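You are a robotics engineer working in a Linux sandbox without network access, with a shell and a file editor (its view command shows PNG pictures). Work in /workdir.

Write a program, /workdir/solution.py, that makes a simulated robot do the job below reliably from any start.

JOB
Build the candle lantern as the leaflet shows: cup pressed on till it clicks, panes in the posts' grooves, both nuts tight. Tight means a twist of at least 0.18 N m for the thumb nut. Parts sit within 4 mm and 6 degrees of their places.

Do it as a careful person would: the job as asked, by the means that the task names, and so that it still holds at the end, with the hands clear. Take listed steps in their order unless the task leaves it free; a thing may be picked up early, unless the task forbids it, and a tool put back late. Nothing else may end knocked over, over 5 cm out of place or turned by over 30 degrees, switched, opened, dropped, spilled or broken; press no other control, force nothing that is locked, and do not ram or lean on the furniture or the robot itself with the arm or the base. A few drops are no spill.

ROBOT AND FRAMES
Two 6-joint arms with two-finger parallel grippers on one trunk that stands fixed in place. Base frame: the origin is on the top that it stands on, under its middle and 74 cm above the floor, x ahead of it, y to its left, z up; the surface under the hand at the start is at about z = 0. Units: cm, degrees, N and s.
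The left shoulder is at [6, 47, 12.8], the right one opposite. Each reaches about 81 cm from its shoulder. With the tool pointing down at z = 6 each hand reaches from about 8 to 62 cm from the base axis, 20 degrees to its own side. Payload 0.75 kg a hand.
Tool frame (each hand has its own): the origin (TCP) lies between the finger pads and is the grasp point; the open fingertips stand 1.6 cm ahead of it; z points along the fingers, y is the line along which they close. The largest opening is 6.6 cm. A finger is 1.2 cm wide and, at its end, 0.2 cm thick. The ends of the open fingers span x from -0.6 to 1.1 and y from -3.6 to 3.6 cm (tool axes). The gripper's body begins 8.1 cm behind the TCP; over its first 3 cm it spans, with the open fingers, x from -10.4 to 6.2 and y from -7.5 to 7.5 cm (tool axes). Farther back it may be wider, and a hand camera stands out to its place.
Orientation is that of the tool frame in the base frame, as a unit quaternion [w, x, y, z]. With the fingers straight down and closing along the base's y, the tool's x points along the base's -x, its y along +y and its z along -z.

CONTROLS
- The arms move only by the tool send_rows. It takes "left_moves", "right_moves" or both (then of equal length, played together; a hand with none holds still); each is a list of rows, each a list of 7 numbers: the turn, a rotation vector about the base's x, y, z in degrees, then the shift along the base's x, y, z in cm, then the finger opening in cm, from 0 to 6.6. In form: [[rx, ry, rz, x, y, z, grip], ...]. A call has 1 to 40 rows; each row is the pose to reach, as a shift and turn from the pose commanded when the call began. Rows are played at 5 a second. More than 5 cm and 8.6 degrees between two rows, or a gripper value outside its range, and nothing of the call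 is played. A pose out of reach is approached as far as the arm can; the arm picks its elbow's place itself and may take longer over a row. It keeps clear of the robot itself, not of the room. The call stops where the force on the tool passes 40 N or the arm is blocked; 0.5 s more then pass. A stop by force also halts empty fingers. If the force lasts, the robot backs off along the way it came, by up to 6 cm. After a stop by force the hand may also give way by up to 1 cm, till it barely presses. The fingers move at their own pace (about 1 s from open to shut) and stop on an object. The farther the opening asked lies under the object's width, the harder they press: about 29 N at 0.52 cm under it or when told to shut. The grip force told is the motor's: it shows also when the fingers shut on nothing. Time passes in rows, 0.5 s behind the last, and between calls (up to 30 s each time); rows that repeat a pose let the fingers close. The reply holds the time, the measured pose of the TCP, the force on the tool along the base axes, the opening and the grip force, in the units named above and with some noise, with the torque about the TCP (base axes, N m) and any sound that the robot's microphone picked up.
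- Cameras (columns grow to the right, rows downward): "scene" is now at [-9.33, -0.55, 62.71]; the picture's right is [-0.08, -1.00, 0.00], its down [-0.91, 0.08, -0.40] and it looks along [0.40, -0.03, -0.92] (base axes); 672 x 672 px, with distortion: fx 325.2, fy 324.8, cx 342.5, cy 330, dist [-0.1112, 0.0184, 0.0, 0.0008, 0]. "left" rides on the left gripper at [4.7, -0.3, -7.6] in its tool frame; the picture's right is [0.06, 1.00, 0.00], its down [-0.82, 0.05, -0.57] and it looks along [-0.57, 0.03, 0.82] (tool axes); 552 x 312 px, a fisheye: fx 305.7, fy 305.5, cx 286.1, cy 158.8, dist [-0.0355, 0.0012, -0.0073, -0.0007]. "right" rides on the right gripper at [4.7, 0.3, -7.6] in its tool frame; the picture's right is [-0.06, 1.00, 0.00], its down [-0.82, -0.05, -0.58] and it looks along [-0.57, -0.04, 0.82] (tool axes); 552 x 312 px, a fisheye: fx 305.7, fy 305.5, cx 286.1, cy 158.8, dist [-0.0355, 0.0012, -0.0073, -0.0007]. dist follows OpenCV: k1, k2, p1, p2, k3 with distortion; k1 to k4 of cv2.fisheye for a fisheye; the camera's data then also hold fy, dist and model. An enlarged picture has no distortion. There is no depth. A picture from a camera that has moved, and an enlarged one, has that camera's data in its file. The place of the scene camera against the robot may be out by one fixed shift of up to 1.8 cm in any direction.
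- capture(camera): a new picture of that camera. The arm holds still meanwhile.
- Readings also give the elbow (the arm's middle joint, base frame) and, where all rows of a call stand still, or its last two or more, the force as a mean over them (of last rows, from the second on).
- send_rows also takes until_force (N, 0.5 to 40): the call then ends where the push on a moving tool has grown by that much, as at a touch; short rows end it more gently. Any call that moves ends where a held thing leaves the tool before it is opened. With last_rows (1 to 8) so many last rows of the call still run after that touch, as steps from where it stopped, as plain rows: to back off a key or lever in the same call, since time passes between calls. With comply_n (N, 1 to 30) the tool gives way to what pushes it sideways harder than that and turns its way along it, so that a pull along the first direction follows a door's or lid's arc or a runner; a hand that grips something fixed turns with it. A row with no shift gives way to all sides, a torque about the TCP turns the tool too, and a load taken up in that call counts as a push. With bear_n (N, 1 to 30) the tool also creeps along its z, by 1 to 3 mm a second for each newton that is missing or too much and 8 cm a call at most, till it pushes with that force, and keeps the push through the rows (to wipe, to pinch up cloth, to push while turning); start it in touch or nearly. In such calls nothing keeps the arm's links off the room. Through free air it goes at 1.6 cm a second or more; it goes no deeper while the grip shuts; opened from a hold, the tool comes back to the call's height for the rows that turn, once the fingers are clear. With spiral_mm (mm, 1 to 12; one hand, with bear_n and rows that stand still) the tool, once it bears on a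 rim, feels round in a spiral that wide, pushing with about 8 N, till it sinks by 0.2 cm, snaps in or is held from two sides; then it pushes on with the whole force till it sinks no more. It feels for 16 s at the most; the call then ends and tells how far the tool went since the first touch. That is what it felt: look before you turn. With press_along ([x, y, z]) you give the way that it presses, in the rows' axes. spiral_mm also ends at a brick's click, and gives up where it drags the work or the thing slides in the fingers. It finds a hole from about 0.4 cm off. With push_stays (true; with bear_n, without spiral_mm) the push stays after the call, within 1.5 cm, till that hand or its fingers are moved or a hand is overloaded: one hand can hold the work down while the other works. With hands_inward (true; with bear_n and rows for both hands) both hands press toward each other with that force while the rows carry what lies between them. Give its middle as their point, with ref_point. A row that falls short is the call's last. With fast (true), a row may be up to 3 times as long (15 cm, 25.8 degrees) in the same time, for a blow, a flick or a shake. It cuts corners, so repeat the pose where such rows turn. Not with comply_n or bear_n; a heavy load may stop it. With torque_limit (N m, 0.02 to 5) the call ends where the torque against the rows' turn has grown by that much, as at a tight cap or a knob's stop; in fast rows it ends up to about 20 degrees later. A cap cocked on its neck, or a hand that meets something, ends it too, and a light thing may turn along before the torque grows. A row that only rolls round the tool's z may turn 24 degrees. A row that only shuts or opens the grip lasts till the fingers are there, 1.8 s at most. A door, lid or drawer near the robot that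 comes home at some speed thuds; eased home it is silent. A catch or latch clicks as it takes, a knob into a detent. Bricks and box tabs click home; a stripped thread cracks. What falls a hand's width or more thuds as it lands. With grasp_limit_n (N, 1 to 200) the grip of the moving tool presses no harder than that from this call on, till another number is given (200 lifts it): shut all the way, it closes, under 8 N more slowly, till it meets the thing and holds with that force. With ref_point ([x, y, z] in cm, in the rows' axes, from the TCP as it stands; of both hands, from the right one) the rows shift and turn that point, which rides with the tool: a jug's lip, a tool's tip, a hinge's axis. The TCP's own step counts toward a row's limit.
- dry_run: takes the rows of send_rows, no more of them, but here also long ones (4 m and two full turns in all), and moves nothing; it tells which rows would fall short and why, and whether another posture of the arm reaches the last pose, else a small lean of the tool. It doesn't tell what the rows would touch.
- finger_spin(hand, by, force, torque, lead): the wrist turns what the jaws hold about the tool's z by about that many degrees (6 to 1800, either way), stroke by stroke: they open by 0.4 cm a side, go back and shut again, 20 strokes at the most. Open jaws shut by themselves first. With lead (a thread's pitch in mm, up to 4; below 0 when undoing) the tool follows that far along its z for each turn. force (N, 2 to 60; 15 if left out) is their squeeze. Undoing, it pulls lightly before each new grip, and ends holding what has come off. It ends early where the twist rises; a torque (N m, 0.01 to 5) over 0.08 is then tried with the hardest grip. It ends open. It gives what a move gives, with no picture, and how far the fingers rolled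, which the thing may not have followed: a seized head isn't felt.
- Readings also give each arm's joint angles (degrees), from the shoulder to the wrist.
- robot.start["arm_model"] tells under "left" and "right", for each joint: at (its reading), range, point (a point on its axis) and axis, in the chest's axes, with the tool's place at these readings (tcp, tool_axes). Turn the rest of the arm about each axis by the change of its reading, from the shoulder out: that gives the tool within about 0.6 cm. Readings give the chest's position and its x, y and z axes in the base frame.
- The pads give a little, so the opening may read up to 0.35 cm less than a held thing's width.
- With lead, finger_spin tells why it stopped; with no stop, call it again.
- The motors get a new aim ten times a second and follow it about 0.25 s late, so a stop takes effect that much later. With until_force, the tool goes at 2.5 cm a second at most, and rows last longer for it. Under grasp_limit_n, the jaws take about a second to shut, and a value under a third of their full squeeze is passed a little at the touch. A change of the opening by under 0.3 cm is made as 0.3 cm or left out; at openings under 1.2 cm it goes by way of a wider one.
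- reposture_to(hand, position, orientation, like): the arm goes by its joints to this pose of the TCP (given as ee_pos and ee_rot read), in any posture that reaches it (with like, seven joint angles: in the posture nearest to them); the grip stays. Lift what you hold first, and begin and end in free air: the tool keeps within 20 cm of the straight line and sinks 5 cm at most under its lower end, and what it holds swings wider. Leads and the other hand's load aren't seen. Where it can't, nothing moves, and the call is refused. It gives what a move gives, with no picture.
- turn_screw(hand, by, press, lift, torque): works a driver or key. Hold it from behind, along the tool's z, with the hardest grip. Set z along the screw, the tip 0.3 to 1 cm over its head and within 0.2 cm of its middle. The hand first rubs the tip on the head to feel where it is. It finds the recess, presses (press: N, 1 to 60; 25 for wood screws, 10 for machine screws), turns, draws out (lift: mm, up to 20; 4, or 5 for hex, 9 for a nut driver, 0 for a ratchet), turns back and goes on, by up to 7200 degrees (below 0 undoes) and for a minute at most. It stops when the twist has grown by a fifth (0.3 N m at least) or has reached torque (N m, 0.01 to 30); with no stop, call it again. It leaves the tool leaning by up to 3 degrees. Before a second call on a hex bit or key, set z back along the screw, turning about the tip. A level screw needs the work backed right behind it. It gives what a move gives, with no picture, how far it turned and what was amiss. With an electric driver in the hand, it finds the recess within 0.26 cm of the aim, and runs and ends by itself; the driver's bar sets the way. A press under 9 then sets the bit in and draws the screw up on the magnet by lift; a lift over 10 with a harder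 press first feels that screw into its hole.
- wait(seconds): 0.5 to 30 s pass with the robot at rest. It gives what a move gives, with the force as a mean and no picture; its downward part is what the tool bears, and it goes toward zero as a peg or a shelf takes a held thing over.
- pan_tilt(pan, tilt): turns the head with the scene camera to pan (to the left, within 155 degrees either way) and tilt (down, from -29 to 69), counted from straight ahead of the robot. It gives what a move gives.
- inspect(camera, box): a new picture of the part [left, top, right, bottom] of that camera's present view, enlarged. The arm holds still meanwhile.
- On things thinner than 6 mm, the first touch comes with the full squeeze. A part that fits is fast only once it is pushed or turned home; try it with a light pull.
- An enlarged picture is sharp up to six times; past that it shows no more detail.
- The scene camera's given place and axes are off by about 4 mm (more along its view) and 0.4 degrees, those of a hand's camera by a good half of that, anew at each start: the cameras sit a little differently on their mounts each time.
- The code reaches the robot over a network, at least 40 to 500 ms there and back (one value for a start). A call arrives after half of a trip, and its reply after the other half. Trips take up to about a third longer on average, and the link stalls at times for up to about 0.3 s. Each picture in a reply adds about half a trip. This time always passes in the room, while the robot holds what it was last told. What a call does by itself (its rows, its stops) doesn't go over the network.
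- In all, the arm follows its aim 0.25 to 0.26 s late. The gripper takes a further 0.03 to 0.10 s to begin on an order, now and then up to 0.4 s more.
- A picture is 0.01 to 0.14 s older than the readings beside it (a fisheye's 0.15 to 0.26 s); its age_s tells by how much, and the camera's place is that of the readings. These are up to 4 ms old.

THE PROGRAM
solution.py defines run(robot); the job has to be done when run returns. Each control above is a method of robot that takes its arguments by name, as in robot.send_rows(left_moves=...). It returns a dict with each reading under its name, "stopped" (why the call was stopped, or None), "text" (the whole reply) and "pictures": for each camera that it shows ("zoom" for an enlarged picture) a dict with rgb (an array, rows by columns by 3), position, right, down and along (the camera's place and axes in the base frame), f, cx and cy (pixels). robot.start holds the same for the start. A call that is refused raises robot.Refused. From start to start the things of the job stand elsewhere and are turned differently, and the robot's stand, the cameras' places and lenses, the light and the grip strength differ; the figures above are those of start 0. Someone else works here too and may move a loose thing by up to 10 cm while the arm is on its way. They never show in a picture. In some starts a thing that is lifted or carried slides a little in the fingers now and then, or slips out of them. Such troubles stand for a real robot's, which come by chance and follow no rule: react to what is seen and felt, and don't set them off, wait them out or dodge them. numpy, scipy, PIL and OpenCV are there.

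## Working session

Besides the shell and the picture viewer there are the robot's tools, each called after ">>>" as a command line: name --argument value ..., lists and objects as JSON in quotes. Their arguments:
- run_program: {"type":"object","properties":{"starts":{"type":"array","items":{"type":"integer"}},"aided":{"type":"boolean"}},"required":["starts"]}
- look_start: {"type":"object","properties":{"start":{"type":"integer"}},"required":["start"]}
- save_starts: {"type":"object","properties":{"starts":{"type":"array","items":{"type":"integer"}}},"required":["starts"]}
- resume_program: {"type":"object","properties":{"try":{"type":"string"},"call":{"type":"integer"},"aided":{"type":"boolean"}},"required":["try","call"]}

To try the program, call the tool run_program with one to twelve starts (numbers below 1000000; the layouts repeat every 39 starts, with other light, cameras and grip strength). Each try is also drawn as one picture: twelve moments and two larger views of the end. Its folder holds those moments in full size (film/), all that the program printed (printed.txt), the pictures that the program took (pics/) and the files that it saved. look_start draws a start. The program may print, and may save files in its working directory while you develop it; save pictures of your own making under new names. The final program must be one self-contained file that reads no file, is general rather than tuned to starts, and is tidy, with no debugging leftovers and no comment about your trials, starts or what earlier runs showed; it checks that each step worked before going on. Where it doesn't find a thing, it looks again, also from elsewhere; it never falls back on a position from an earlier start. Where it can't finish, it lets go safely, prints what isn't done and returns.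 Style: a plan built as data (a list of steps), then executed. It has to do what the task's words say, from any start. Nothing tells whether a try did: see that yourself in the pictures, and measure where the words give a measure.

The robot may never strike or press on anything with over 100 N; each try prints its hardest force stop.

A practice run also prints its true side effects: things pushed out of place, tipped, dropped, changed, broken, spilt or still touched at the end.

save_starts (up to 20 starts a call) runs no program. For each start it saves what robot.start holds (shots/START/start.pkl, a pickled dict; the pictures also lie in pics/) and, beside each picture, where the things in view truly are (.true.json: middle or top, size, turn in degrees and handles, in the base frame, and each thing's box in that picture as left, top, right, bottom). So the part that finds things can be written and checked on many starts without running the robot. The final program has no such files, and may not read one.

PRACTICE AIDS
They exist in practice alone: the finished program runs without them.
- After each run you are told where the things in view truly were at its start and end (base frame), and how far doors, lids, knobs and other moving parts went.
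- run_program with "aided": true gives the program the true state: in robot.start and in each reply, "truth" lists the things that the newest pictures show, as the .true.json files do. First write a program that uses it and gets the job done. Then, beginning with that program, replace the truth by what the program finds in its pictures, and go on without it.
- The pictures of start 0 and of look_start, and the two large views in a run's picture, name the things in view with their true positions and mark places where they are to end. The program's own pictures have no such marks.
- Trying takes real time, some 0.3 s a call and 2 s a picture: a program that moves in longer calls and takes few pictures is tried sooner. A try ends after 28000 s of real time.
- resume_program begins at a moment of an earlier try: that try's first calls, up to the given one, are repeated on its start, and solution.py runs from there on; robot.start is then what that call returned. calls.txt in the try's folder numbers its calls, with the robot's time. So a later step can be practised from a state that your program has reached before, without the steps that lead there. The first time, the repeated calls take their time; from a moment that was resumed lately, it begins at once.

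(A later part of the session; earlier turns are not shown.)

```bash
cd /workdir; cat src/l_build.py src/m_plan.py
```

```text
# ---------------------------------------------------------------- building

class Seat:
    """A part's place on the base, and the heights over it at which the part has to find its way in."""

    def __init__(self, name, kind, frame, entries, guides=(), thread=0.0):
        self.name, self.kind, self.frame, self.entries = name, kind, frame, entries
        self.thread = thread  # how far over the seat a thread may stop the part
        self.guides = guides  # other seats, each with a point of its part that leads into this one
        self.part, self.turn = None, np.eye(4)
        self.swing = None     # of a nut: the hand's heading on the base, and the roll that it has room for
        self.rise = entries[0] + 1.0

    def stretch(self, arm, sites):
        """How far an arm has to stretch over the seat, with the base at a site or at each of many."""
        height = self.kind.depth + max(self.rise, self.kind.overlap + 0.8)
        points = np.c_[apply(self.frame, self.kind.points) + height * Z, np.ones(len(self.kind.points))]
        return arm.linkage.stretch(np.swapaxes(sites @ points.T, -1, -2)[..., :3]).min(-1)


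PROBES = 0.09 * np.array([(0, 0, 0), (0, 0, 0), (0, 1, 0), (0, -1, 0), (1, 0, 0), (-1, 0, 0), (1, 1, 0), (-1, -1, 0)])
TIGHT = 0.2   # the twist, in N m, that a nut has to resist
SHORT = 0.09  # how far over the strap a nut waits for the other
AJAR = 3.4    # the opening in which the fingers go back round a nut


def movable(thing):
    return isinstance(thing, Part) and thing.kind in SMALL and thing.parent is None


class Builder(Mover):

    def __init__(self, robot):
        super().__init__(robot)
        self.seated, self.stopped_over = [], False
        self.under_way = None, None, None  # the arm, the seat and the part

    def spare(self, kind):
        """The known parts of a kind that are not built in yet."""
        return [part for part in self.parts(kind) if part not in self.seated]

    def lift_for(self, part):
        if part.parent is self.base:
            return max(2.5, {GLASS: 18.0, CORNER_POST: 5.0}.get(part.kind, 0) - part.place[2])
        return super().lift_for(part)

    # ------------------------------------------------------------ a site for the base

    def arms_for(self, seat, site=None):
        """The arms that reach a seat at a site and, for a part that cannot stand on the table, also its rack."""
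        racked = [part for part in self.spare(seat.kind) if part.parent in self.parts(POST_RACK, PANE_RACK)]
        return [arm for arm in self.arms if (site is None or seat.stretch(arm, site) < Linkage.STRETCH)
                and all(arm.linkage.stretch(part.place + 12 * Z) < 62 for part in racked)]

    def site_costs(self, sites, seats):
        """For each site: how hard the arms must stretch, and how many parts would have to change hands."""
        costs = np.zeros(len(sites))
        for seat in seats:
            parts, options = self.spare(seat.kind), [np.full(len(sites), np.inf)]
            for arm in self.arms_for(seat):
                stretch = seat.stretch(arm, sites)
                strain = np.where((stretch > 35) & (stretch < 58.7), 0.4 * (stretch - 57.5).clip(0), np.inf)
                handed = parts and all(arm.linkage.stretch(part.place + 6 * Z) > 58 for part in parts)
                options.append(strain + bool(handed) * (3.0 if seat.kind is TOP_FRAME else 1.2))
            costs += np.min(options, 0)
        return costs

    def reaches(self, site, seats):
        """Whether the hands have room at all these seats with the base at a site."""
        start, self.base.pose = self.base.pose, site
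        loose = [part for part in self.parts() if part.kind in SMALL and part.parent is None]
        try:
            for seat in seats:
                tools = [site @ seat.frame @ flat(0, 0, turn) @ grip for grip in seat.kind.grips(0)
                         for turn in ([0] if len(seat.kind.holds) > 4 else np.arange(0, 360, seat.kind.period))]
                spaces = [self.space(arm, loose + self.arm_bodies(), opening=seat.kind.opening)
                          for arm in self.arms_for(seat, site)]
                if not any(self.grip_cost(space, seat.kind, tool, seat.rise) < np.inf for space in spaces for tool in tools):
                    return False
            return True
        finally:
            self.base.pose = start

    def sites(self, seats):
        """Sites from which the seats can be filled, those that make the least work first."""
        others = [thing for thing in self.things if thing not in self.arm_bodies() and not thing.rides_on(self.base)]
        grid = np.mgrid[16:42:1.5, -24:24:1.0, 15:180:15].reshape(3, -1).T
        costs = self.site_costs(np.array([flat(*site) for site in grid]), seats)
        costs += (length(grid[:, :2] - self.base.place[:2]) / 100 + (19 - grid[:, 0]).clip(0) / 10
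                  + np.abs(wrap(grid[:, 2] - yaw_of(self.base.pose), 180)) / 400)
        for k, thing in product(np.flatnonzero(costs < np.inf), others):
            room = gap(BASE.shape, flat(*grid[k]), thing.shape, thing.pose) if costs[k] < np.inf else FAR
            costs[k] += (FAR - room) / 20 if room > (1.4 if movable(thing) else 2.5) else 1.0 if movable(thing) else np.inf
        taken = []
        for k in np.argsort(costs)[:np.sum(costs < np.inf)]:
            if all(length((grid[k] - other) * [1, 1, 0.1]) > 2.5 for other in taken):
                taken.append(grid[k])
                yield flat(*grid[k])

    def best_carry(self, site, loose):
        """The carry to a site that needs the fewest of the loose parts cleared away: its cost, itself and those."""
        best = np.inf, None, None
        hemmed = [part for part in loose if length(part.place - site[:3, 3]) < 26
                  and not any(self.takes(arm, part, part.pose, site) for arm in self.arms)
                  and any(self.takes(arm, part, part.pose, flat(99, 0)) for arm in self.arms)]
        for carry in Carry.options(self, site):
            blocking = list(dict.fromkeys(carry.in_the_way() + hemmed))
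            cost = len(blocking) + carry.lift / 5
            if cost < best[0] and set(blocking) <= set(loose) and carry.find_holds(blocking):
                best = cost, carry, blocking
        return best

    def choose_carry(self, sites, seats):
        """Of the first few sites that the base can be carried to, the best: cost, carry and what is in its way."""
        carries, loose = [], [part for part in self.parts() if movable(part) and self.gets_at(part)]
        for count, site in enumerate(sites):
            cost, carry, blocking = self.best_carry(site, loose) if self.reaches(site, seats) else (np.inf, None, None)
            if carry:
                carries.append((cost + self.site_costs(site[None], seats)[0] + count / 20, carry, blocking))
            if len(carries) == 4 or count == 24:
                break
        return min(carries, key=lambda item: item[0], default=(np.inf, None, None))

    def place_base(self, seats):
        """Bring the base to where the hands can fill these seats from straight above, or to a stop on the way."""
        cost, carry, blocking = self.choose_carry(self.sites(seats), seats)
        stops = sorted((flat(*stop) for stop in product((20, 24, 28, 32), (-4, 1, 6, 11), (60, 90, 120))),
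                       key=lambda stop: length(offset(stop, flat(25, 3, 80)) * [1, 1, 0, 0, 0, 0.2]))
        if cost > 5 and not self.stopped_over:
            self.stopped_over = True
            cost, carry, blocking = min((cost, carry, blocking), self.choose_carry(stops, []), key=lambda item: item[0])
        if not carry:
            raise Trouble("the base cannot be brought within reach")
        log('CARRY', round(cost, 1), carry.site[:2, 3], yaw_of(carry.site).round(), round(carry.turn), carry.lift, list(carry.holds.values()), [b.name for b in blocking])
        for part in sorted(blocking, key=lambda part: -part.kind.height):
            wanted = [arm for seat in seats if seat.kind is part.kind for arm in self.arms_for(seat, carry.site)]
            nearest = min(wanted or [self.glazier()], key=lambda arm: length(part.place - arm.linkage.shoulder))
            self.shift(part, nearest, carry.poses)
        self.park()
        self.carry_base(carry)

    def make_room(self):
        """Move the tall parts that the posts would keep the hands from."""
        posts = Body("posts", rack_shape(SOCKET + 1.1, SOCKET + 1.1, BOARD + POST + TENON), self.base.pose)
        for part in self.parts(STRAP, HOOD):
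            if not part.fallen() and not self.gets_at(part, [posts]) and self.gets_at(part):
                self.shift(part, self.glazier())

    # ------------------------------------------------------------ putting a part in

    def pose_of(self, seat):
        """A seat's pose in the room, shifted and turned along with the parts that lead into it."""
        frame = seat.frame
        if seat.guides:
            drawn = np.array([apply(guide.frame @ guide.turn, point) for guide, point in seat.guides])
            found = np.array([apply(guide.part.local, point) for guide, point in seat.guides])
            turn = np.degrees(np.cross(unit(drawn[1] - drawn[0]), unit(found[1] - found[0]))[2])
            frame = moved(frame, np.r_[(found - drawn).mean(0)[:2], 0, 0, 0, turn])
        return self.base.pose @ frame @ seat.turn

    def shaky(self, parts):
        """Parts of the lantern, as loose as they sit in it."""
        play = {CORNER_POST: (0.03, 1.5), TOP_FRAME: (0.04, 0.2), HOOD: (0.05, 0.5), STRAP: (0.06, 0.4), NUT: (0.03, 0)}
        return [Loose(part, (shift, shift, 0.02), (0.1, 0.1, turn))
                for part in parts if part.kind in play for shift, turn in [play[part.kind]]]

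    def look_at_work(self, arm, part, slack):
        """Fit a part, held or put in, and the lantern to pictures from the hand and from the head."""
        others = [other for other in self.family(self.base) if other is not part]
        deck = [other for other in others if other.kind is TOP_FRAME] or [self.base]
        views = [self.sight.view(arm), self.sight.view(None, outline_points([part, *deck]))]
        loose = [self.in_hand(arm, slack) if part is arm.held else Loose(part, 0.15 * slack, 1.5 * slack),
                 on_table(self.base, 0.15 * slack, 0.5 * slack), *self.shaky(others)]
        if not self.sight.measure(arm, views, [part, *others], loose, least=0.4):
            raise Trouble(f"the {part.name} or the lantern is not where it should be")

    def hardest(self, seats):
        """Of the seats that are still empty, the one that is hardest to reach."""
        return max((seat for seat in seats if seat.part is None), key=lambda seat: min(
            [seat.stretch(arm, self.base.pose) for arm in self.arms_for(seat)] or [0]))

    def take(self, way, seat):
        seat.turn = inv(self.base.pose @ seat.frame) @ way.goal
        self.under_way = way.arm, seat, way.part
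        self.pick(way)

    def fetch(self, seats, stage):
        """Get a part for one of the seats into a hand that reaches that seat.

        Where no hand has a way, the base is stood elsewhere for the rest of the stage, or the part is brought nearer.
        """
        kind = seats[0].kind
        self.search(*LARGE, *[kind] * (not self.spare(kind)))
        for part in filter(Part.fallen, self.parts()):
            self.stand_up(part)
        self.stopped_over = False
        for _ in range(5):
            seat, parts = self.hardest(seats), self.spare(kind)
            if not parts or self.missing(BASE):
                raise Trouble(f"no {kind.name if self.base in self.things else 'base'} is to be seen")
            way = cheapest(self.way(part, self.base.pose @ seat.frame, seat.rise) for part in parts)
            if way:
                log('WAY', seat.name, way.arm.side, round(way.cost, 1))
                return self.take(way, seat)
            rest = [seat for seat in stage if seat.part is None]
            if not self.reaches(self.base.pose, rest) and not any(part.kind is TOP_FRAME for part in self.seated):
                self.place_base(rest)
            elif self.arms_for(seat, self.base.pose) and parts[0].parent is None:
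                self.shift(*min(product(parts, self.arms_for(seat, self.base.pose)),
                                key=lambda pair: pair[1].linkage.stretch(pair[0].place)))
        raise Trouble(f"there is no way to bring the {kind.name} to its seat")

    def insert(self, arm, seat):
        """Lower the held part through the seat's entries, feeling for them, until it rests."""
        rig, part = self.rig, arm.held

        def tool(height, shift=np.zeros(3)):
            return self.pose_of(seat) @ pose(shift + height * Z) @ inv(part.local)

        for _ in range(3):
            self.bring(arm, self.pose_of(seat) @ pose(seat.rise * Z))
            reached = all(arm.linkage.solve(tool(height), Linkage.STRETCH + 0.4) is not None for height in (0, seat.rise))
            if reached and self.sunk(part) < 0.55 * part.kind.overlap:
                break
            self.grip_anew(arm)
        self.hover(arm, [tool(seat.rise + more) for more in (0.8, 0)])
        self.look_at_work(arm, part, 1.0)
        rig.slide(arm, tool(seat.entries[0] + 0.7), 0.5)
        for entry in seat.entries:
            for probe in PROBES:
                rig.creep(arm, tool(entry + 0.5), part.local[:3, 3], 0.4)
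                self.look_at_work(arm, part, 0.4)
                left = rig.creep(arm, tool(entry - 0.45, probe), part.local[:3, 3])
                log('entry', entry, left, offset(part.pose, self.pose_of(seat)))
                if left < 0.15:
                    break
                rig.slide(arm, tool(entry + 0.7), 0.5)
            else:
                raise Trouble(f"the {part.name} does not go in")
        rig.creep(arm, tool(min(0.5 + seat.thread, entry - 0.4)), part.local[:3, 3], 0.8, 12)
        left = rig.creep(arm, tool(-0.6), part.local[:3, 3], 0.2)
        log('seated', left - 0.6, offset(part.pose, self.pose_of(seat)))

    def click_home(self, arm):
        """Press the held part down, harder and harder, till it clicks."""
        rig, joints = self.rig, arm.joints
        for force in (8, 13, 18, 22, 26, 29, 31):
            if "snap" in rig.heard or rig.push(arm, joints, force):
                break
            log('press', force, arm.force, arm.hand.place - arm.linkage.real(joints)[:3, 3], arm.joints - joints)
        rig.ease(arm)
        if "snap" not in rig.heard:
            raise Trouble(f"the {arm.held.name} does not click")

    def install(self, seats, stage):
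        """Fill one of these seats; stage are all the seats that are filled with the base at one site."""
        arm, seat, part = self.under_way
        if part not in self.parts() or part.parent not in (self.base, arm.hand):
            self.under_way = None, None, None
            self.fetch(seats, stage)
        elif not arm.held and not self.sits(seat, part):
            way = self.way(part, self.base.pose @ seat.frame, seat.rise)
            if not way:
                raise Trouble(f"there is no way to take the {part.name} out again")
            self.take(way, seat)
        arm, seat, part = self.under_way
        if arm.held:
            self.rig.heard = ""
            self.insert(arm, seat)
            if seat.kind is CUP:
                self.click_home(arm)
                part.pose = self.pose_of(seat)
            self.release(arm, self.base)
            self.look_at_work(arm, part, 1.0)
        log('DONE', seat.name, offset(part.pose, self.pose_of(seat)))
        if not self.sits(seat, part):
            raise Trouble(f"the {part.name} does not sit right")
        seat.part, self.under_way = part, (None, None, None)
        self.seated.append(part)

    def sits(self, seat, part, screwed=False):
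        miss = offset(part.pose, self.pose_of(seat))
        miss[2] -= np.clip(miss[2], 0, 0 if screwed else seat.thread)
        return length(miss[:3]) < 0.35 and length(miss[3:5] if part.kind.round else miss[3:]) < 5

    # ------------------------------------------------------------ screwing

    def roll_room(self, arm, seat):
        """The heading, on the base, in the middle of the widest roll that the hand has at a nut; and that roll."""
        place = apply(self.base.pose @ seat.frame, 2.2 * Z)
        space, bearing = self.space(arm, [seat.part, *self.arm_bodies()], opening=AJAR), bearing_of(arm, place)
        joints = arm.linkage.solve(pose(place, hand_down(bearing)))
        if joints is not None:
            rolls = np.arange(-160, 161, 5)
            room = np.array([space.clearance(joints + roll * np.eye(6)[5]) for roll in rolls])
            for span in (80, 70, 60, 50, 40):
                least = np.lib.stride_tricks.sliding_window_view(room, span // 5 + 1).min(1)
                if least.max() > 0.2:
                    return bearing - rolls[least.argmax()] - span / 2 - yaw_of(self.base.pose), span
        raise Trouble(f"the {arm.side} hand has no room to turn the {seat.name}")

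    def nut_grip(self, seat, roll=0.0):
        return pose(seat.part.place + 2.0 * Z, hand_down(yaw_of(self.base.pose) + seat.swing[0] - roll))

    def reach_nut(self, seat):
        """Bring the open fingers round a nut; gives the arm and its roll."""
        arm = min(self.arms, key=lambda arm: seat.stretch(arm, self.base.pose))
        seat.swing = seat.swing or self.roll_room(arm, seat)
        arm.opening = AJAR
        if length(arm.hand.place - self.nut_grip(seat)[:3, 3]) > 0.5:
            self.back_off(arm)
            self.hover(arm, [NUT.clear_of(self.nut_grip(seat), 1.5)])
            self.look_at_work(arm, seat.part, 1.0)
            self.rig.slide(arm, self.nut_grip(seat))
        return arm, seat.swing[1]

    def wind_up(self, arm, seat):
        """Centre the open fingers on a nut, at the start of their roll."""
        tool = self.nut_grip(seat, -seat.swing[1] / 2)
        self.rig.slide(arm, tool, 4.0)
        self.rig.settle(arm, tool)
        self.rig.ease(arm)

    def gap_under(self, seat):
        return apply(inv(self.deck.pose), seat.part.place)[2] - FRAME - FOOT

    def run_down(self, seat):
        """Run a nut down in quick strokes till it is just short of the strap."""
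        arm, span = self.reach_nut(seat)
        stroke = [(0, 0.0), *[(span / 4, 0.0)] * 4, (0, 0.0), (0, AJAR), *[(-span / 4, AJAR)] * 4]
        advance = PITCH * span / 360
        for _ in range(12):
            strokes = min(6, round((self.gap_under(seat) - SHORT) / advance))
            log('screw', seat.name, round(self.gap_under(seat), 2), span)
            if strokes < 2:
                return
            self.wind_up(arm, seat)
            for count in ((strokes + 1) // 2, strokes // 2):
                if self.rig.roll(arm, stroke * count + [(0, AJAR)] * 2):
                    raise Trouble(f"the {seat.name} does not turn freely")
            seat.part.local = shifted(seat.part.local, -strokes * advance * Z)
            self.look_at_work(arm, seat.part, 0.7)
        raise Trouble(f"the {seat.name} does not run down")

    def twist(self, arm, span, limit):
        """A slow stroke; gives how far the fingers had rolled if the nut's twist reached limit, else None."""
        start = arm.joints[5]
        stopped = self.rig.roll(arm, [(0, 0.0), *[(span / 10, 0.0)] * 10, (0, 0.0)], torque_limit=limit)
        rolled, felt = arm.joints[5] - start, arm.moment[2]
        log('   twist', limit, round(rolled), 'felt', felt, 'w', arm.width, stopped)
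        if stopped:
            self.rig.grip([arm], AJAR)
        self.rig.roll(arm, [(0, AJAR), *[(-rolled / 4, AJAR)] * 4, (0, AJAR), (0, AJAR)])
        return rolled if stopped or felt > limit + 0.06 else None

    def tighten(self, seats):
        """Tighten the nuts by turns, as each eases the other, till one is found to be tight already."""
        for visit, seat in enumerate(seats * 4):
            arm, span = self.reach_nut(seat)
            for stroke in range(10):
                if stroke % 4 == 0:
                    if stroke:
                        self.look_at_work(arm, seat.part, 0.7)
                    self.wind_up(arm, seat)
                rolled = self.twist(arm, span, TIGHT)
                seat.part.local = shifted(seat.part.local, -np.clip(self.gap_under(seat), 0, PITCH * span / 360) * Z)
                if rolled is not None:
                    break
            if visit and stroke == 0 and rolled < 30:
                return
            self.twist(arm, span, 1.5 * TIGHT)
            self.look_at_work(arm, seat.part, 0.7)
            log('screw', seat.name, round(self.gap_under(seat), 2), span)
        raise Trouble("the nuts do not stay tight")

    # ------------------------------------------------------------ trouble, and the end

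    def back_off(self, arm):
        """Draw a hand out of the work: an empty one along its fingers, a full one upward."""
        if arm.held and arm.width < arm.held.kind.width * 0.5:
            self.forget(arm.held)
            arm.held.attach(None)
            arm.held = None
        if not arm.held and arm.opening < arm.width + 0.3 and arm.opening < WIDE:
            self.rig.grip([arm], min(arm.width + 1.0, WIDE))
        for _ in range(10):
            way = Z if arm.held else -arm.hand.pose[:3, 2]
            path = arm.line(shifted(arm.hand.pose, 2 * way))
            if path is None or self.space(arm).clearance(arm.joints) > 1.2:
                break
            self.rig.drive({arm: path}, 0.8)

    def look_below(self, part):
        """Look whether a part that has left the fingers has dropped back into its rack, or on into its seat."""
        (parent, local), (_, seat, taken), lost_at = part.home, self.under_way, part.pose
        places = [(parent, parent.pose @ local)] if parent else []
        if taken is part:
            places += [(self.base, self.pose_of(seat) @ pose(height * Z)) for height in (0.65 * seat.thread, *seat.entries)]
        for part.parent, part.pose in places:
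            if length((part.pose - lost_at)[:2, 3]) < 2 and self.sight.measure(
                    None, [self.sight.view(None, outline_points([part]))], [part], [Loose(part, 0.1, 1.5)]):
                self.things.append(part)
                return
        part.parent, part.pose = None, lost_at

    def regroup(self, afresh):
        """Draw the hands back and look round; a held part is put back to start afresh, or if it has no seat to go to."""
        for arm in self.arms:
            self.back_off(arm)
        self.park(*[arm for arm in self.arms if not arm.held])
        for part in self.missing():
            if part.home:
                self.look_below(part)
        if self.sight.table is not None:
            self.look_round()
        for arm in self.arms:
            if arm.held and (afresh or arm.held not in self.under_way):
                self.put_back(arm)

    def finish(self, seats):
        """Take the hands away, and see that each part sits where it belongs."""
        for arm in self.arms:
            self.back_off(arm)
        self.park()
        parts = self.family(self.base)
        view = self.sight.view(None, outline_points(parts))
        fit = Fit([view], parts, [on_table(self.base, 0.3, 1), *self.shaky(parts)], self.sight.screens()).search()
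        log('FINISH', [(part.name, round(fit.quality(part), 2), round(fit.seen[part])) for part in parts])
        if fit.quality() < self.sight.GOOD:
            raise Trouble("the lantern does not look right")
        for seat in seats:
            if not self.sits(seat, seat.part, screwed=True):
                raise Trouble(f"the {seat.name} does not sit right")

    def give_up(self):
        """Put what is held back where it was taken from, and take the hands away."""
        self.regroup(True)
        self.park()


# ---------------------------------------------------------------- the plan

def make_plan():
    """The steps, each a name, a method of the builder and its arguments, in the leaflet's order."""
    top, deck = BOARD + POST, BOARD + POST + FRAME
    cup = Seat("cup", CUP, flat(0, 0, 0, BOARD), [0.7])
    candle = Seat("candle", CANDLE, flat(0, 0, 0, BOARD + 1.4), [2.0])
    posts = [Seat(f"post {k + 1}", CORNER_POST, flat(a * SOCKET, b * SOCKET, 180 + 90 * k, BOARD), [TENON])
             for k, (a, b) in enumerate(CORNERS)]
    panes = [Seat(f"pane {k + 1}", GLASS, flat(0, 0, 90 * k) @ flat(0, SOCKET, 0, BOARD), [POST + TENON, POST],
                  [(posts[k], (0.7, 0, POST)), (posts[(k + 1) % 4], (0, 0.7, POST))]) for k in range(4)]
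    frame = Seat("top frame", TOP_FRAME, flat(0, 0, 0, top), [ROD_TOP - top, TENON])
    hood = Seat("hood", HOOD, flat(0, 0, 0, deck - 0.8), [0.8], [(frame, 3 * X), (frame, -3 * X)])
    strap = Seat("strap", STRAP, flat(0, 0, 0, deck), [ROD_TOP - deck])
    nuts = [Seat(f"nut {k + 1}", NUT, flat(x, 0, 0, deck + FOOT), [ROD_TOP - deck - FOOT], thread=1.0)
            for k, x in enumerate((ROD, -ROD))]
    lower, upper = [cup, candle, *posts], [*panes, frame, hood, strap, *nuts]
    return [
        ("clear the view", Builder.wake),
        ("find the parts", Builder.survey),
        ("learn the arms' errors", Builder.calibrate),
        ("find the hidden parts", Builder.search),
        ("press the cup on", Builder.install, [cup], lower),
        ("put the candle in", Builder.install, [candle], lower),
        ("make room round the base", Builder.make_room),
        *[(f"put post {k + 1} in", Builder.install, posts, lower) for k in range(4)],
        *[(f"slide pane {k + 1} in", Builder.install, panes, upper) for k in range(4)],
        ("put the top frame on", Builder.install, [frame], upper),
        ("put the hood in", Builder.install, [hood], upper),
        ("put the strap on", Builder.install, [strap], upper),
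        *[(f"set nut {k + 1} on its rod", Builder.install, nuts, upper) for k in range(2)],
        # A nut tightened alone would lever the frame off the posts, so both are run down first.
        *[(f"run nut {k + 1} down", Builder.run_down, nuts[k]) for k in range(2)],
        ("tighten the nuts", Builder.tighten, nuts[::-1]),
        ("check the lantern", Builder.finish, lower + upper),
    ]


def carry_out(builder, step, tries=7):
    """Do a step, regrouping after each trouble; gives whether it is done."""
    name, action, *arguments = step
    for attempt in range(tries):
        try:
            if attempt:
                builder.regroup(afresh=attempt % 3 == 0)
            action(builder, *arguments)
            return True
        except (Trouble, builder.rig.robot.Refused) as trouble:
            print(f"{name}: {trouble}")
    return False


def run(robot):
    builder, plan = Builder(robot), make_plan()
    for number, step in enumerate(plan):
        if not carry_out(builder, step):
            carry_out(builder, ("let go", Builder.give_up), 2)
            print("not done:", "; ".join(name for name, *_ in plan[number:]))
            return
    print("the lantern is built")
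```

```bash
cd /workdir; cat src/j_job.py src/f_arm.py src/g_plan.py
```

```text
# ---------------------------------------------------------------- knowing the table

PARKED = np.array([0.0, -20.0, 80.0, 0.0, 120.0, 0.0])


def bearing_of(arm, place):
    outward = place - arm.linkage.shoulder
    return np.degrees(np.arctan2(outward[1], outward[0]))


class Workshop:
    """The robot, and what it knows of the table."""

    def __init__(self, robot):
        self.rig = Rig(robot)
        self.left, self.right = self.arms = self.rig.arms
        self.things = [*self.arm_bodies(), *[arm.pedestal for arm in self.arms]]
        self.sight = Sight(self.rig, self.things)
        self.things.append(Body("mast", mast_shape(self.sight.head.place)))
        self.kit = [Part(kind) for kind in LARGE + SMALL]
        self.kit += [Part(*item, rack) for rack in self.kit for item in rack.kind.stock]
        self.deck, self.base, self.post_rack, self.pane_rack = self.kit[:4]

    def parts(self, *kinds):
        """The parts whose places are known."""
        return [part for part in self.kit if part in self.things and (part.kind in kinds or not kinds)]

    def missing(self, *kinds):
        return [part for part in self.kit
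                if part not in self.things and part.parent is None and (part.kind in kinds or not kinds)]

    def family(self, part):
        return [part, *[other for other in self.kit if other is not part and other.rides_on(part)]]

    def forget(self, part):
        self.things[:] = [thing for thing in self.things if not thing.rides_on(part)]

    def arm_bodies(self):
        return [body for arm in self.arms for body in (arm.hand, *arm.limbs)]

    def other(self, arm):
        return self.right if arm is self.left else self.left

    def glazier(self):
        """The arm by the pane rack, which also does most of the steps after the panes."""
        return min(self.arms, key=lambda arm: length(self.pane_rack.place - arm.linkage.shoulder))

    def space(self, arm, without=(), also=(), **options):
        return Space(arm, [thing for thing in (*self.things, *also) if thing not in without], **options)

    def go(self, arm, joints, stride=3.5):
        if joints is None:
            raise Trouble(f"the {arm.side} hand does not reach")
        self.rig.travel({arm: self.space(arm).route(joints)}, stride)

    def park(self, *arms):
        for arm in arms or self.arms:
            if np.abs(arm.joints - PARKED).max() > 4:
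                self.go(arm, PARKED)

    def wake(self):
        """Take the hands up and aside, learn where their cameras sit, and turn the head to the table."""
        paths = {}
        for arm in self.arms:
            foot, outward = arm.linkage.shoulder * [1, 1, 0], (arm.hand.place - arm.linkage.shoulder) * [1, 1, 0]
            raised = arm.linkage.solve(pose(foot + outward * min(1, 41 / length(outward)) + 31 * Z, arm.hand.pose[:3, :3]))
            paths[arm] = [arm.joints if raised is None else raised, PARKED]
        self.rig.travel(paths, 3.0)
        for arm in self.arms:
            self.sight.find_fingers(arm, [View(self.rig.robot.start["pictures"][arm.side], arm.camera),
                                          self.sight.view(arm)])
        self.sight.turn_head(0, 62)

    def survey(self):
        view = self.sight.view()
        if self.sight.table is None:
            self.sight.find_table(view)
        self.look_for(None, view, *LARGE)
        if self.sight.find_head(self.parts(*LARGE)) < self.sight.GOOD:
            raise Trouble("the large parts are not where they seemed")
        self.look_for(None, view)
        posts = self.parts(CORNER_POST)
        view = self.sight.view(None, outline_points(posts or [self.base]))
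        for post in posts:
            self.sight.find_grooves(view, post)

    def look_for(self, arm, view, *kinds):
        for part in self.missing(*kinds):
            if self.sight.find(arm, view, self.family(part), part.kind.leans if part.home else (0,)):
                self.things += self.family(part)

    def look_round(self):
        """Check that the things stand where they stood, and look for those that do not."""
        view = self.sight.view()
        for part in self.parts():
            if part.parent is None and not self.sight.still_there(view, self.family(part)):
                self.forget(part)
        self.look_for(None, view)

    def search(self, *kinds):
        """Look for missing parts: with the head, then with each hand's camera from above."""
        if self.missing(*kinds):
            self.park()
            self.look_round()
        for x, y in ((50, -20), (30, -42), (50, -42), (20, -14), (50, 28), (48, 6), (22, 22)):
            if self.missing(*kinds):
                arm = self.left if y > 0 else self.right
                self.park(self.other(arm))
                for joints in self.viewpoints(arm, np.array([x, y, 0.0]), [0], (-15, 0, 15, 30)):
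                    self.go(arm, joints)
                    self.look_for(arm, self.sight.view(arm))

    def viewpoints(self, arm, target, rolls, tilts=(10, 25, 40, 55)):
        """Postures from which the arm's camera looks at a point, one for each roll of the tool."""
        space, bearing = self.space(arm), bearing_of(arm, target)
        for roll in rolls:
            for tilt, distance in product(tilts, (32, 36, 40)):
                axes = hand_down(bearing, tilt) @ rot(roll * Z)
                place = target - axes @ (distance * np.array([-0.45, 0, 0.89]) + arm.mount[:3, 3])
                joints = arm.linkage.solve(pose(place, axes))
                if place[2] > 16 and space.clearance(joints) >= FAR - 0.5:
                    yield joints
                    break

    def calibrate(self):
        """Learn the errors of both arms by looking, from several sides, at large things whose poses are known."""
        for arm in self.arms:
            self.park(self.other(arm))
            anchors = sorted(self.parts(BASE, TOP_FRAME, PANE_RACK), key=lambda part: (
                part is not self.base, length(part.place - arm.linkage.shoulder)))
            looks = 0
            for anchor, rolls in zip(anchors, ((0, -80, 80, 160), (0, 90))):
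                for joints in self.viewpoints(arm, anchor.place + 3 * Z, rolls):
                    self.go(arm, joints)
                    looks += bool(self.sight.measure(arm, [self.sight.view(arm)], [anchor], [on_table(anchor, 0.05, 0.1)]))
            if looks < 4:
                raise Trouble(f"the {arm.side} camera does not see the parts where the head saw them")
        shift = np.mean([arm.linkage.errors[10:13] for arm in self.arms], 0) * [1, 1, 0]
        for body in (self.sight.head, *[thing for thing in self.things if thing.name == "leaflet"], *self.kit):
            if body.parent is None:
                body.pose = shifted(body.pose, -shift)
        for arm in self.arms:
            arm.linkage.errors[10:13] -= shift
            arm.stand(arm.joints)


# ---------------------------------------------------------------- moving the arms

class Trouble(Exception):
    """A step did not go as it should; it may be tried again."""


class Play:
    """The dead bands of an arm's joints: how far an aim must lead its joint before friction lets it go."""

    HALF = np.array([0.17, 0.8, 0.38, 0.18, 0.26, 0.15])
    SCATTER = np.array([0.06, 0.15, 0.15, 0.08, 0.13, 0.1])

    def __init__(self):
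        self.bands = np.c_[np.zeros(6), self.HALF]  # middle and half width
        self.doubt = np.array([np.diag([1.0, 0.1]) * half**2 for half in self.HALF])

    def lead(self, way):
        return self.bands[:, 0] + way * self.bands[:, 1]

    def learn(self, way, short, travel):
        """Take in how far the joints, last moving that way, have stopped short."""
        growth = np.c_[self.SCATTER**2 * (0.15 + travel / 2), self.HALF**2 * travel / 2000]
        doubt = self.doubt + growth[:, None] * np.eye(2)
        row = np.c_[np.ones(6), way]
        spread = np.einsum("jab,jb->ja", doubt, row)
        gain = np.abs(way)[:, None] * spread / (np.sum(spread * row, 1) + self.SCATTER**2)[:, None]
        self.bands = self.bands + gain * short[:, None]
        self.bands[:, 1] = self.bands[:, 1].clip(0.3 * self.HALF, 2 * self.HALF)
        self.doubt = doubt - gain[:, :, None] * spread[:, None]


class Arm:
    """One arm: where it is, what it was told, and what it holds."""

    def __init__(self, start, side):
        self.side, self.linkage, self.play = side, Linkage(start, side), Play()
        self.hand = Body(side + " hand")
        self.limbs = [Body(side + " limb", limb_shape(3.2, span)) for span in self.linkage.lengths[:2]]
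        self.pedestal = Body(side + " pedestal", pedestal_shape(), flat(*self.linkage.shoulder[:2]))
        self.note(start)
        self.mount = inv(self.linkage.told(self.joints)) @ camera_pose(start["pictures"][side])
        self.camera = Body(side + " camera", None, self.mount, self.hand)
        self.aim, self.way = self.joints, np.zeros(6)
        self.opening, self.held = WIDE, None

    def note(self, reply):
        self.width = reply[self.side + "_grip_width"]
        self.force = np.array(reply[self.side + "_ft_force"])
        self.moment = np.array(reply[self.side + "_moment"])
        self.hand.shape = hand_shape(round(self.width, 1))
        self.stand(self.linkage.read(reply, self.side))

    def stand(self, joints):
        self.joints = joints
        self.hand.pose = self.linkage.real(joints)
        for limb, frame in zip(self.limbs, self.linkage.limb_poses(joints)):
            limb.pose = frame

    def aims(self, path):
        """Aims that lead the joints along a path: they go to the middle of the joints' play, then ahead of the joints."""
        at, aims = self.joints, []
        self.way = np.zeros(6)
        for joints in (at, *path):
            self.way, at = (self.way + (joints - at) / 0.06).clip(-1, 1), joints
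            aims.append(joints + self.play.lead(self.way))
        return aims

    def rows(self, aims, openings=None):
        origin = self.linkage.told(self.aim)
        return [[*np.roll(offset(self.linkage.told(aim), origin), 3).tolist(), opening]
                for aim, opening in zip(aims, openings or [self.opening] * len(aims))]

    def line(self, goal, start=None):
        """Joint angles along the straight way to goal, or None where a part of it is out of reach."""
        start = self.hand.pose if start is None else start
        step = offset(goal, start)
        count = int(max(length(step[:3]) / 1.5, length(step[3:]) / 5)) + 1
        path = [self.linkage.solve(moved(start, step * k / count), self.linkage.STRETCH + 0.5)
                for k in range(1, count + 1)]
        return None if any(joints is None for joints in path) else path


def spread(paths, stride):
    """Paths that are played together ({arm: postures}) in steps of stride cm at most, without their starts."""
    dense = {arm: [] for arm in paths}
    for legs in zip(*map(pairwise, paths.values())):
        count = max(arm.linkage.rows_for(*leg, stride) for arm, leg in zip(paths, legs))
        for arm, leg in zip(paths, legs):
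            dense[arm] += list(np.linspace(*leg, count + 1)[1:])
    return dense


class Rig:
    """The robot's controls, with both arms kept track of."""

    def __init__(self, robot):
        self.robot = robot
        self.left, self.right = self.arms = [Arm(robot.start, side) for side in ("left", "right")]
        self.heard = ""

    def note(self, reply):
        for arm in self.arms:
            arm.note(reply)
        self.heard += "".join(line for line in reply["text"].splitlines() if line.startswith("heard"))
        return reply

    def send(self, aims, openings=None, **options):
        """Give the arms their aims ({arm: joint angles}), one a row."""
        moves = {arm.side + "_moves": arm.rows(path, openings) for arm, path in aims.items()}
        reply = self.note(self.robot.send_rows(**moves, **options))
        for arm, path in aims.items():
            arm.aim = path[-1]
            if reply["stopped"] or "out of reach" in reply["text"]:
                arm.aim, arm.way = arm.joints, np.zeros(6)
        return reply["stopped"]

    def drive(self, paths, stride=3.0, **options):
        """Lead arms together along their paths, at about stride cm a row; gives why they stopped, if they did."""
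        paths = spread({arm: [arm.joints, *path] for arm, path in paths.items()}, stride)
        total = max(map(len, paths.values()))
        for first in range(0, total, 28):
            legs = {arm: [arm.joints, *path[first:first + 28]] for arm, path in paths.items()}
            aims = spread({arm: [arm.aim, *arm.aims(leg[1:])] for arm, leg in legs.items()}, 4.1)
            rest = 2 * (first + 28 >= total)
            stopped = self.send({arm: path + path[-1:] * rest for arm, path in aims.items()}, **options)
            if stopped:
                return stopped
            for arm, leg in legs.items():
                arm.play.learn(arm.way, leg[-1] - arm.joints, length(leg[-1] - leg[0]))
        return None

    def travel(self, paths, stride=3.0):
        if self.drive(paths, stride):
            raise Trouble("a move was cut short")

    def grip(self, arms, opening, **options):
        for arm in arms:
            arm.opening = opening
        self.drive({arm: [arm.joints] for arm in arms}, **options)

    def ease(self, arm):
        """Take the aims to the middle of the joints' play, so that the arm neither pushes nor drifts when shaken."""
        self.drive({arm: [arm.joints]})

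    def roll(self, arm, moves, **options):
        """Roll the tool and work the fingers, and leave the other joints be; moves are (turn, opening), one a row."""
        turns, openings = zip(*moves)
        arm.opening = openings[-1]
        return self.send({arm: [arm.aim + turn * np.eye(6)[5] for turn in np.cumsum(turns)]}, openings, **options)

    def push(self, arm, joints, force):
        """From a posture in touch with something, push straight down on it with about a force."""
        torques = -np.degrees(arm.linkage.jacobian(joints)[2]) * force / 100
        aim = joints + arm.play.lead(torques.clip(-1, 1)) + torques / Linkage.STIFFNESS
        return self.send({arm: spread({arm: [arm.aim, aim]}, 0.5)[arm] + [aim] * 3})

    def slide(self, arm, goal, stride=1.5):
        """Take the tool straight to goal."""
        path = arm.line(goal)
        if path is None:
            raise Trouble(f"the {arm.side} hand does not reach")
        self.travel({arm: path}, stride)

    def nudge(self, arm, goal, point, shift):
        """Shift a point of the tool, and take back a part of the tool's turn from goal."""
        at = arm.hand.pose @ pose(point)
        turn = offset(goal, at)[3:]
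        roll = (turn @ at[:3, 2]) * at[:3, 2]
        turn = turn * (length(turn - roll) > 0.5) + roll * (length(turn - roll) <= 0.5) * (length(roll) > 0.12)
        self.slide(arm, moved(at, np.r_[shift, 0.6 * turn]) @ pose(-np.asarray(point)))

    def settle(self, arm, goal, point=(0, 0, 0), within=0.08, tries=6):
        """Correct until a point of the tool is where it belongs at goal."""
        for _ in range(tries):
            miss = apply(goal, point) - apply(arm.hand.pose, point)
            if length(miss * [1, 1, 0.4]) < within:
                break
            self.nudge(arm, goal, point, miss)

    def creep(self, arm, goal, point=(0, 0, 0), step=0.3, push=7.0, way=-Z):
        """Go along way to goal in small steps, or till the resistance has grown by push; gives the way left."""
        free, bands, stalls = [], arm.play.bands, 0
        while True:
            before = apply(arm.hand.pose, point)
            miss = apply(goal, point) - before
            left = miss @ way
            if stalls > push / 3 or (stalls and free and -arm.force @ way > np.median(free) + push):
                arm.play.bands = bands
                return left
            if left < 0.1:
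                return left
            ahead = np.clip(left, 0.15, step)
            self.nudge(arm, goal, point, (stalls == 0) * 0.8 * (miss - left * way) + ahead * way)
            if (apply(arm.hand.pose, point) - before) @ way > 0.45 * ahead:
                free.append(-arm.force @ way)
                bands, stalls = arm.play.bands, 0
            else:
                stalls += 1


# ---------------------------------------------------------------- free space

def box_around(shape, frame):
    middle, half = shape.bounds
    return np.r_[apply(frame, middle), np.abs(frame[:3, :3]) @ half]


class Space:
    """Where one arm may go among the things as they stand, with a load that may slide down by sag."""

    def __init__(self, arm, things, opening=None, sag=0.0):
        self.arm, self.linkage = arm, arm.linkage
        riding = [thing for thing in things if thing is arm.held]
        self.load = [(thing.shape, thing.local @ pose(-drop * Z)) for thing in riding for drop in {0.0, sag}]
        self.hand = arm.hand.shape if opening is None else hand_shape(round(opening, 1))
        self.fixed = [(thing.shape, thing.pose) for thing in things if thing not in (*riding, arm.hand, *arm.limbs)]
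        self.boxes = np.array([box_around(*item) for item in self.fixed])
        self.own = np.array([thing is arm.pedestal for thing in things if thing not in (*riding, arm.hand, *arm.limbs)])

    def distance(self, shape, frame, skip=False):
        box = box_around(shape, frame)
        near = np.all(np.abs(self.boxes[:, :3] - box[:3]) < self.boxes[:, 3:] + box[3:] + FAR, 1) & ~np.array(skip)
        return min([FAR] + [gap(shape, frame, *self.fixed[k]) for k in np.flatnonzero(near)])

    def clearance(self, joints, table=True):
        """How near the arm and its load come to anything, up to FAR."""
        if joints is None:
            return -FAR
        tool = self.linkage.real(joints)
        moving = [(self.hand, tool), *[(shape, tool @ local) for shape, local in self.load]]
        result = min(self.distance(shape, frame) for shape, frame in moving)
        for limb, frame in zip(self.arm.limbs, self.linkage.limb_poses(joints)):
            result = min(result, self.distance(limb.shape, frame, self.own) - 0.5)
        if table:
            result = min(result, *[apply(frame, shape.cloud)[:, 2].min() for shape, frame in moving])
        return result

    def open_between(self, start, end, margin):
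        count = self.linkage.rows_for(start, end, 1.6)
        shares = np.arange(1, count + 1) / (count + 1)
        order = np.argsort(np.arange(count) * 0.618 % 1)
        return all(self.clearance(start + (end - start) * share) >= margin for share in shares[order])

    def column(self, joints, way):
        """A posture and those beyond it along a way, as far as the arm can go without coming nearer to things."""
        nodes, tool, room = [joints], self.linkage.real(joints), self.clearance(joints)
        least = min(room, 1.0) - (1.0 if room < 0 and way is Z else 0.15)
        for rise in (1.5, 3, 5, 7.5, 10, 13, 16, 20) if way is Z else (1.5, 3, 5):
            above = self.linkage.solve(shifted(tool, rise * way))
            if (tool[2, 3] + rise * way[2] > 38 or self.clearance(above) < least or abs(above[5] - joints[5]) > 45
                    or not self.open_between(nodes[-1], above, least)):
                break
            nodes.append(above)
        return nodes

    def way_out(self, joints):
        """Postures that lead into the open: straight up or, where the arm cannot rise, aslant."""
        upward = self.column(joints, Z)
        if self.clearance(upward[-1]) > 0.6 or self.clearance(joints) < -0.2:
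            return upward
        ways = [unit(rot(heading * Z) @ X + slope * Z) for slope in (1, 0.1) for heading in range(0, 360, 30)]
        return max([upward, *(self.column(joints, way) for way in ways)], key=lambda nodes: self.clearance(nodes[-1]))

    def span(self, path):
        places = [np.r_[self.linkage.told(joints)[:3, 3], joints[3:] / 8] for joints in path]
        return length(np.diff(places, axis=0)).sum()

    def stopover(self, start, target, random):
        """A posture near start, rather toward target, with the fingers pointing much the same way; or None."""
        joints = start + (target - start) * random.choice([0, random.random()])
        step = random.normal((0, -4, 0, 0, 0, 0), (10, 10, 14, 0, 7, 20)) * random.choice([0.4, 1.0])
        joints = joints + step - step[1:3].sum() * np.eye(6)[4]
        tools = [self.linkage.told(posture) for posture in (joints, start, target)]
        places, leans = np.abs([tool[:3, 3] for tool in tools]), [180 - lean_of(tool) for tool in tools]
        if (self.linkage.allowed(joints) and self.linkage.joints_told(tools[0], self.linkage.STRETCH) is not None
                and np.all(places[0] < np.max([*places[1:], (50, 48, 38)], 0)) and leans[0] < max(20, *leans[1:])):
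            return joints
        return None

    def route(self, goal):
        """Postures that lead from where the arm is to the goal posture, as clear of everything as may be."""
        random, ends = np.random.default_rng(0), (self.arm.joints, goal)
        columns = [self.way_out(joints) for joints in ends]
        for margin, tries in ((2.3, 120), (1.7, 250), (1.1, 500), (0.5, 700)):
            trees = [[column[:k + 1] for k, joints in enumerate(column) if self.clearance(joints) > margin]
                     for column in columns]
            pairs = sorted(product(*trees), key=lambda pair: self.span(pair[0] + pair[1][::-1]))
            for attempt in range(tries if pairs else 0):
                for there, back in pairs:
                    if self.open_between(there[-1], back[-1], margin):
                        return self.straighten(there + back[::-1], margin)
                side, pairs = attempt % 2, []
                branch = trees[side][random.integers(len(trees[side]))]
                joints = self.stopover(branch[-1], ends[1 - side], random)
                if self.clearance(joints) > margin and self.open_between(branch[-1], joints, margin):
                    trees[side].append(branch + [joints])
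                    nearest = sorted(trees[1 - side], key=lambda other: length((other[-1] - joints)[:3]))[:3]
                    pairs = [(trees[side][-1], other)[::1 - 2 * side] for other in nearest]
        raise Trouble(f"the {self.arm.side} arm has no free way")

    def straighten(self, path, margin):
        """Leave out the postures that a path can do without, and its start."""
        roomy, kept = [self.clearance(joints) > margin for joints in path], [0]
        while kept[-1] < len(path) - 1:
            at = kept[-1]
            kept.append(next(k for k in range(len(path) - 1, at, -1) if k == at + 1 or (
                roomy[at] and roomy[k] and self.open_between(path[at], path[k], margin))))
        return [path[k] for k in kept[1:]]
```

```bash
cd /workdir; nproc; free -g; cat dry.py; cat dryall.sh; cat edit1.py; cat upgrade.py
```

```text
2
               total        used        free      shared  buff/cache   available
Mem:               3           0           3           0           0           3
Swap:              0           0           0
"""offline planner check: perfect robot, no pictures"""
from dev import *
import dev
NAMES={'lantern base':BASE,'beeswax candle':CANDLE,'corner post':CORNER_POST,'glass pane':GLASS,'top frame':TOP_FRAME,'copper hood':HOOD,'strap handle':STRAP,'candle cup':CUP,'thumb nut':NUT}
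class Bot:
    def __init__(s,st): s.start=st
OUT=[]
def log(*a):
    if a[0] in('WAY','SHIFT','CARRY'): OUT.append(' '.join(str(x) for x in a))
dev.log=log
class Ref(Exception): pass
def drive(self,paths,stride=3.0,rest=2,**o):
    for arm,path in paths.items():
        arm.hand.shape=hand_shape(round(arm.width if arm.opening==0 else arm.opening,1))
        if arm.opening: arm.width=arm.opening
        arm.stand(path[-1]); arm.aim=arm.joints
def grip(self,arms,opening,**o):
    for arm in arms:
        arm.opening=opening
        arm.width=opening or (0.5 if len(arms)>1 else min(SH[0].parts(),key=lambda p:length(apply(p.pose,p.kind.holds[0][0] if p.kind.holds else (0,0,99))-arm.hand.place) if p.kind is not TOP_FRAME else abs(length(p.place-arm.hand.place)-5.2)+0.5).kind.width-0.1)
        arm.hand.shape=hand_shape(round(arm.width,1))
def creep(self,arm,goal,point=(0,0,0),step=0.3,push=7.0,way=-Z):
    if step==0.2: goal=shifted(goal,0.6*Z)
    if step==0.25: goal=shifted(goal,1.0*Z)
    self.slide(arm,goal); return 0
Rig.drive=drive; Rig.grip=grip; Rig.creep=creep; Rig.roll=lambda s,a,m,**k:None
Sight.view=lambda *a:None; Sight.measure=lambda *a,**k:True; Sight.find_grooves=lambda *a:False
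Builder.look_in_hand=lambda *a:None; Builder.finish=lambda *a:None; Builder.click_home=lambda *a:None; Builder.look_round=lambda s:None; Builder.look_for=lambda *a:None
def screw(self,seat):
    arm,span=self.reach_nut(seat); self.wind_up(arm,seat)
    if span<80: OUT.append('span %d'%span)
Builder.run_down=screw; Builder.tighten=lambda s,seats:[s.reach_nut(x) for x in seats*2]
SH=[None]
LAY=json.load(open('layouts.json'))
def build(s,seed=0):
    st=pickle.load(open(f'shots/{s}/start.pkl','rb')); bot=Bot(st); bot.Refused=Ref; b=Builder(bot); SH[0]=b; r=np.random.default_rng(s+100*seed)
    b.sight.table=np.array([(-12,-62),(80,-62),(80,66),(-12,66)],np.float32)[:,None]
    b.things[-1].shape=mast_shape(np.array([-9,0,62.]))
    for a in b.arms:
        a.linkage.errors[:6]=r.normal(0,[.7,.7,.7,2,2,2.5])*(seed>0); a.stand(PARKED)
    T=LAY[str(s)]; P=lambda k:[t for t in T if NAMES[t['name']] is k]
    for k in (*LARGE,*SMALL[:-1]):
        if k.stock: [p for p in b.kit if p.kind is k][0].pose=flat(*np.mean([t['centre'][:2] for t in P(k.stock[0][0])],0))
        else:
            for p,t in zip([p for p in b.kit if p.kind is k],P(k)): p.pose=flat(*t['centre'][:2],t['yaw'])
    for p,y in zip([p for p in b.kit if p.kind is CORNER_POST],(180,-90,0,-90)): p.local=p.local@flat(0,0,y)
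    b.things+=b.kit
    far=max(t['centre'][0]+(t['size'][0]/2 if 0 else 0) for t in T if abs(t['centre'][1]-b.base.place[1])<22)
    b.things.append(Body('leaflet',leaflet_shape(),flat(max(55,b.base.place[0]+17,far+5),b.base.place[1])))
    return b
_anew=Builder.grip_anew
def anew(s,a): OUT.append('ANEW'); _anew(s,a)
Builder.grip_anew=anew
if __name__=='__main__':
  seed=int(sys.argv[1])
  for s in map(int,sys.argv[2:]):
    t0=time.time(); b=build(s,seed); OUT.clear(); ok='ok'
    for name,action,*args in make_plan()[2:]:
        try: action(b,*args) if name!="find the hidden parts" else None
        except Trouble as e: ok='FAIL %s: %s'%(name,e); break
    ways=[o.split() for o in OUT if o.startswith('WAY')]
    print(s,ok,'%.0fs'%(time.time()-t0),''.join(w[-2][0] for w in ways),'max',max([(float(w[-1]),w[1]) for w in ways] or [0]),'|',' | '.join(o for o in OUT if not o.startswith('WAY')).replace('  ',' ').replace('  ',' '),flush=True)
#!/bin/bash
# dryall.sh SEED [layouts]
cd /workdir; export OMP_NUM_THREADS=1 OPENBLAS_NUM_THREADS=1; seed=$1; shift; L=${@:-$(seq 0 38)}
echo $L | tr ' ' '\n' | xargs -P2 -n1 python dry.py $seed > dry_$seed.txt 2>&1
sort -n dry_$seed.txt | sed -E 's/\.\]/]/g; s/\. / /g; s/\[ /[/g; s/ \[\(0, 35\), \(0, 35\)\]//g; s/ \| span 70//g; s/CARRY/C/g; s/SHIFT/S/g; s/right/r/g; s/ left / l /g; s/\x27//g' | cut -c1-400
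import re
def sub(path, old, new, count=1):
    s=open('src/'+path).read()
    assert s.count(old)>=1,(path,old[:60])
    assert count!=1 or s.count(old)==1,(path,old[:60],s.count(old))
    open('src/'+path,'w').write(s.replace(old,new))
def between(path, start, end, new):
    s=open('src/'+path).read()
    assert s.count(start)==1,(path,start,s.count(start))
    a=s.index(start); b=s.index(end,a+len(start)) if end else len(s)
    open('src/'+path,'w').write(s[:a]+new+s[b:])
b.deck,b.base,b.post_rack,b.pane_rack=b.kit[:4]
if not b.under_way or len(b.under_way)==2: b.under_way=None,None,None
```

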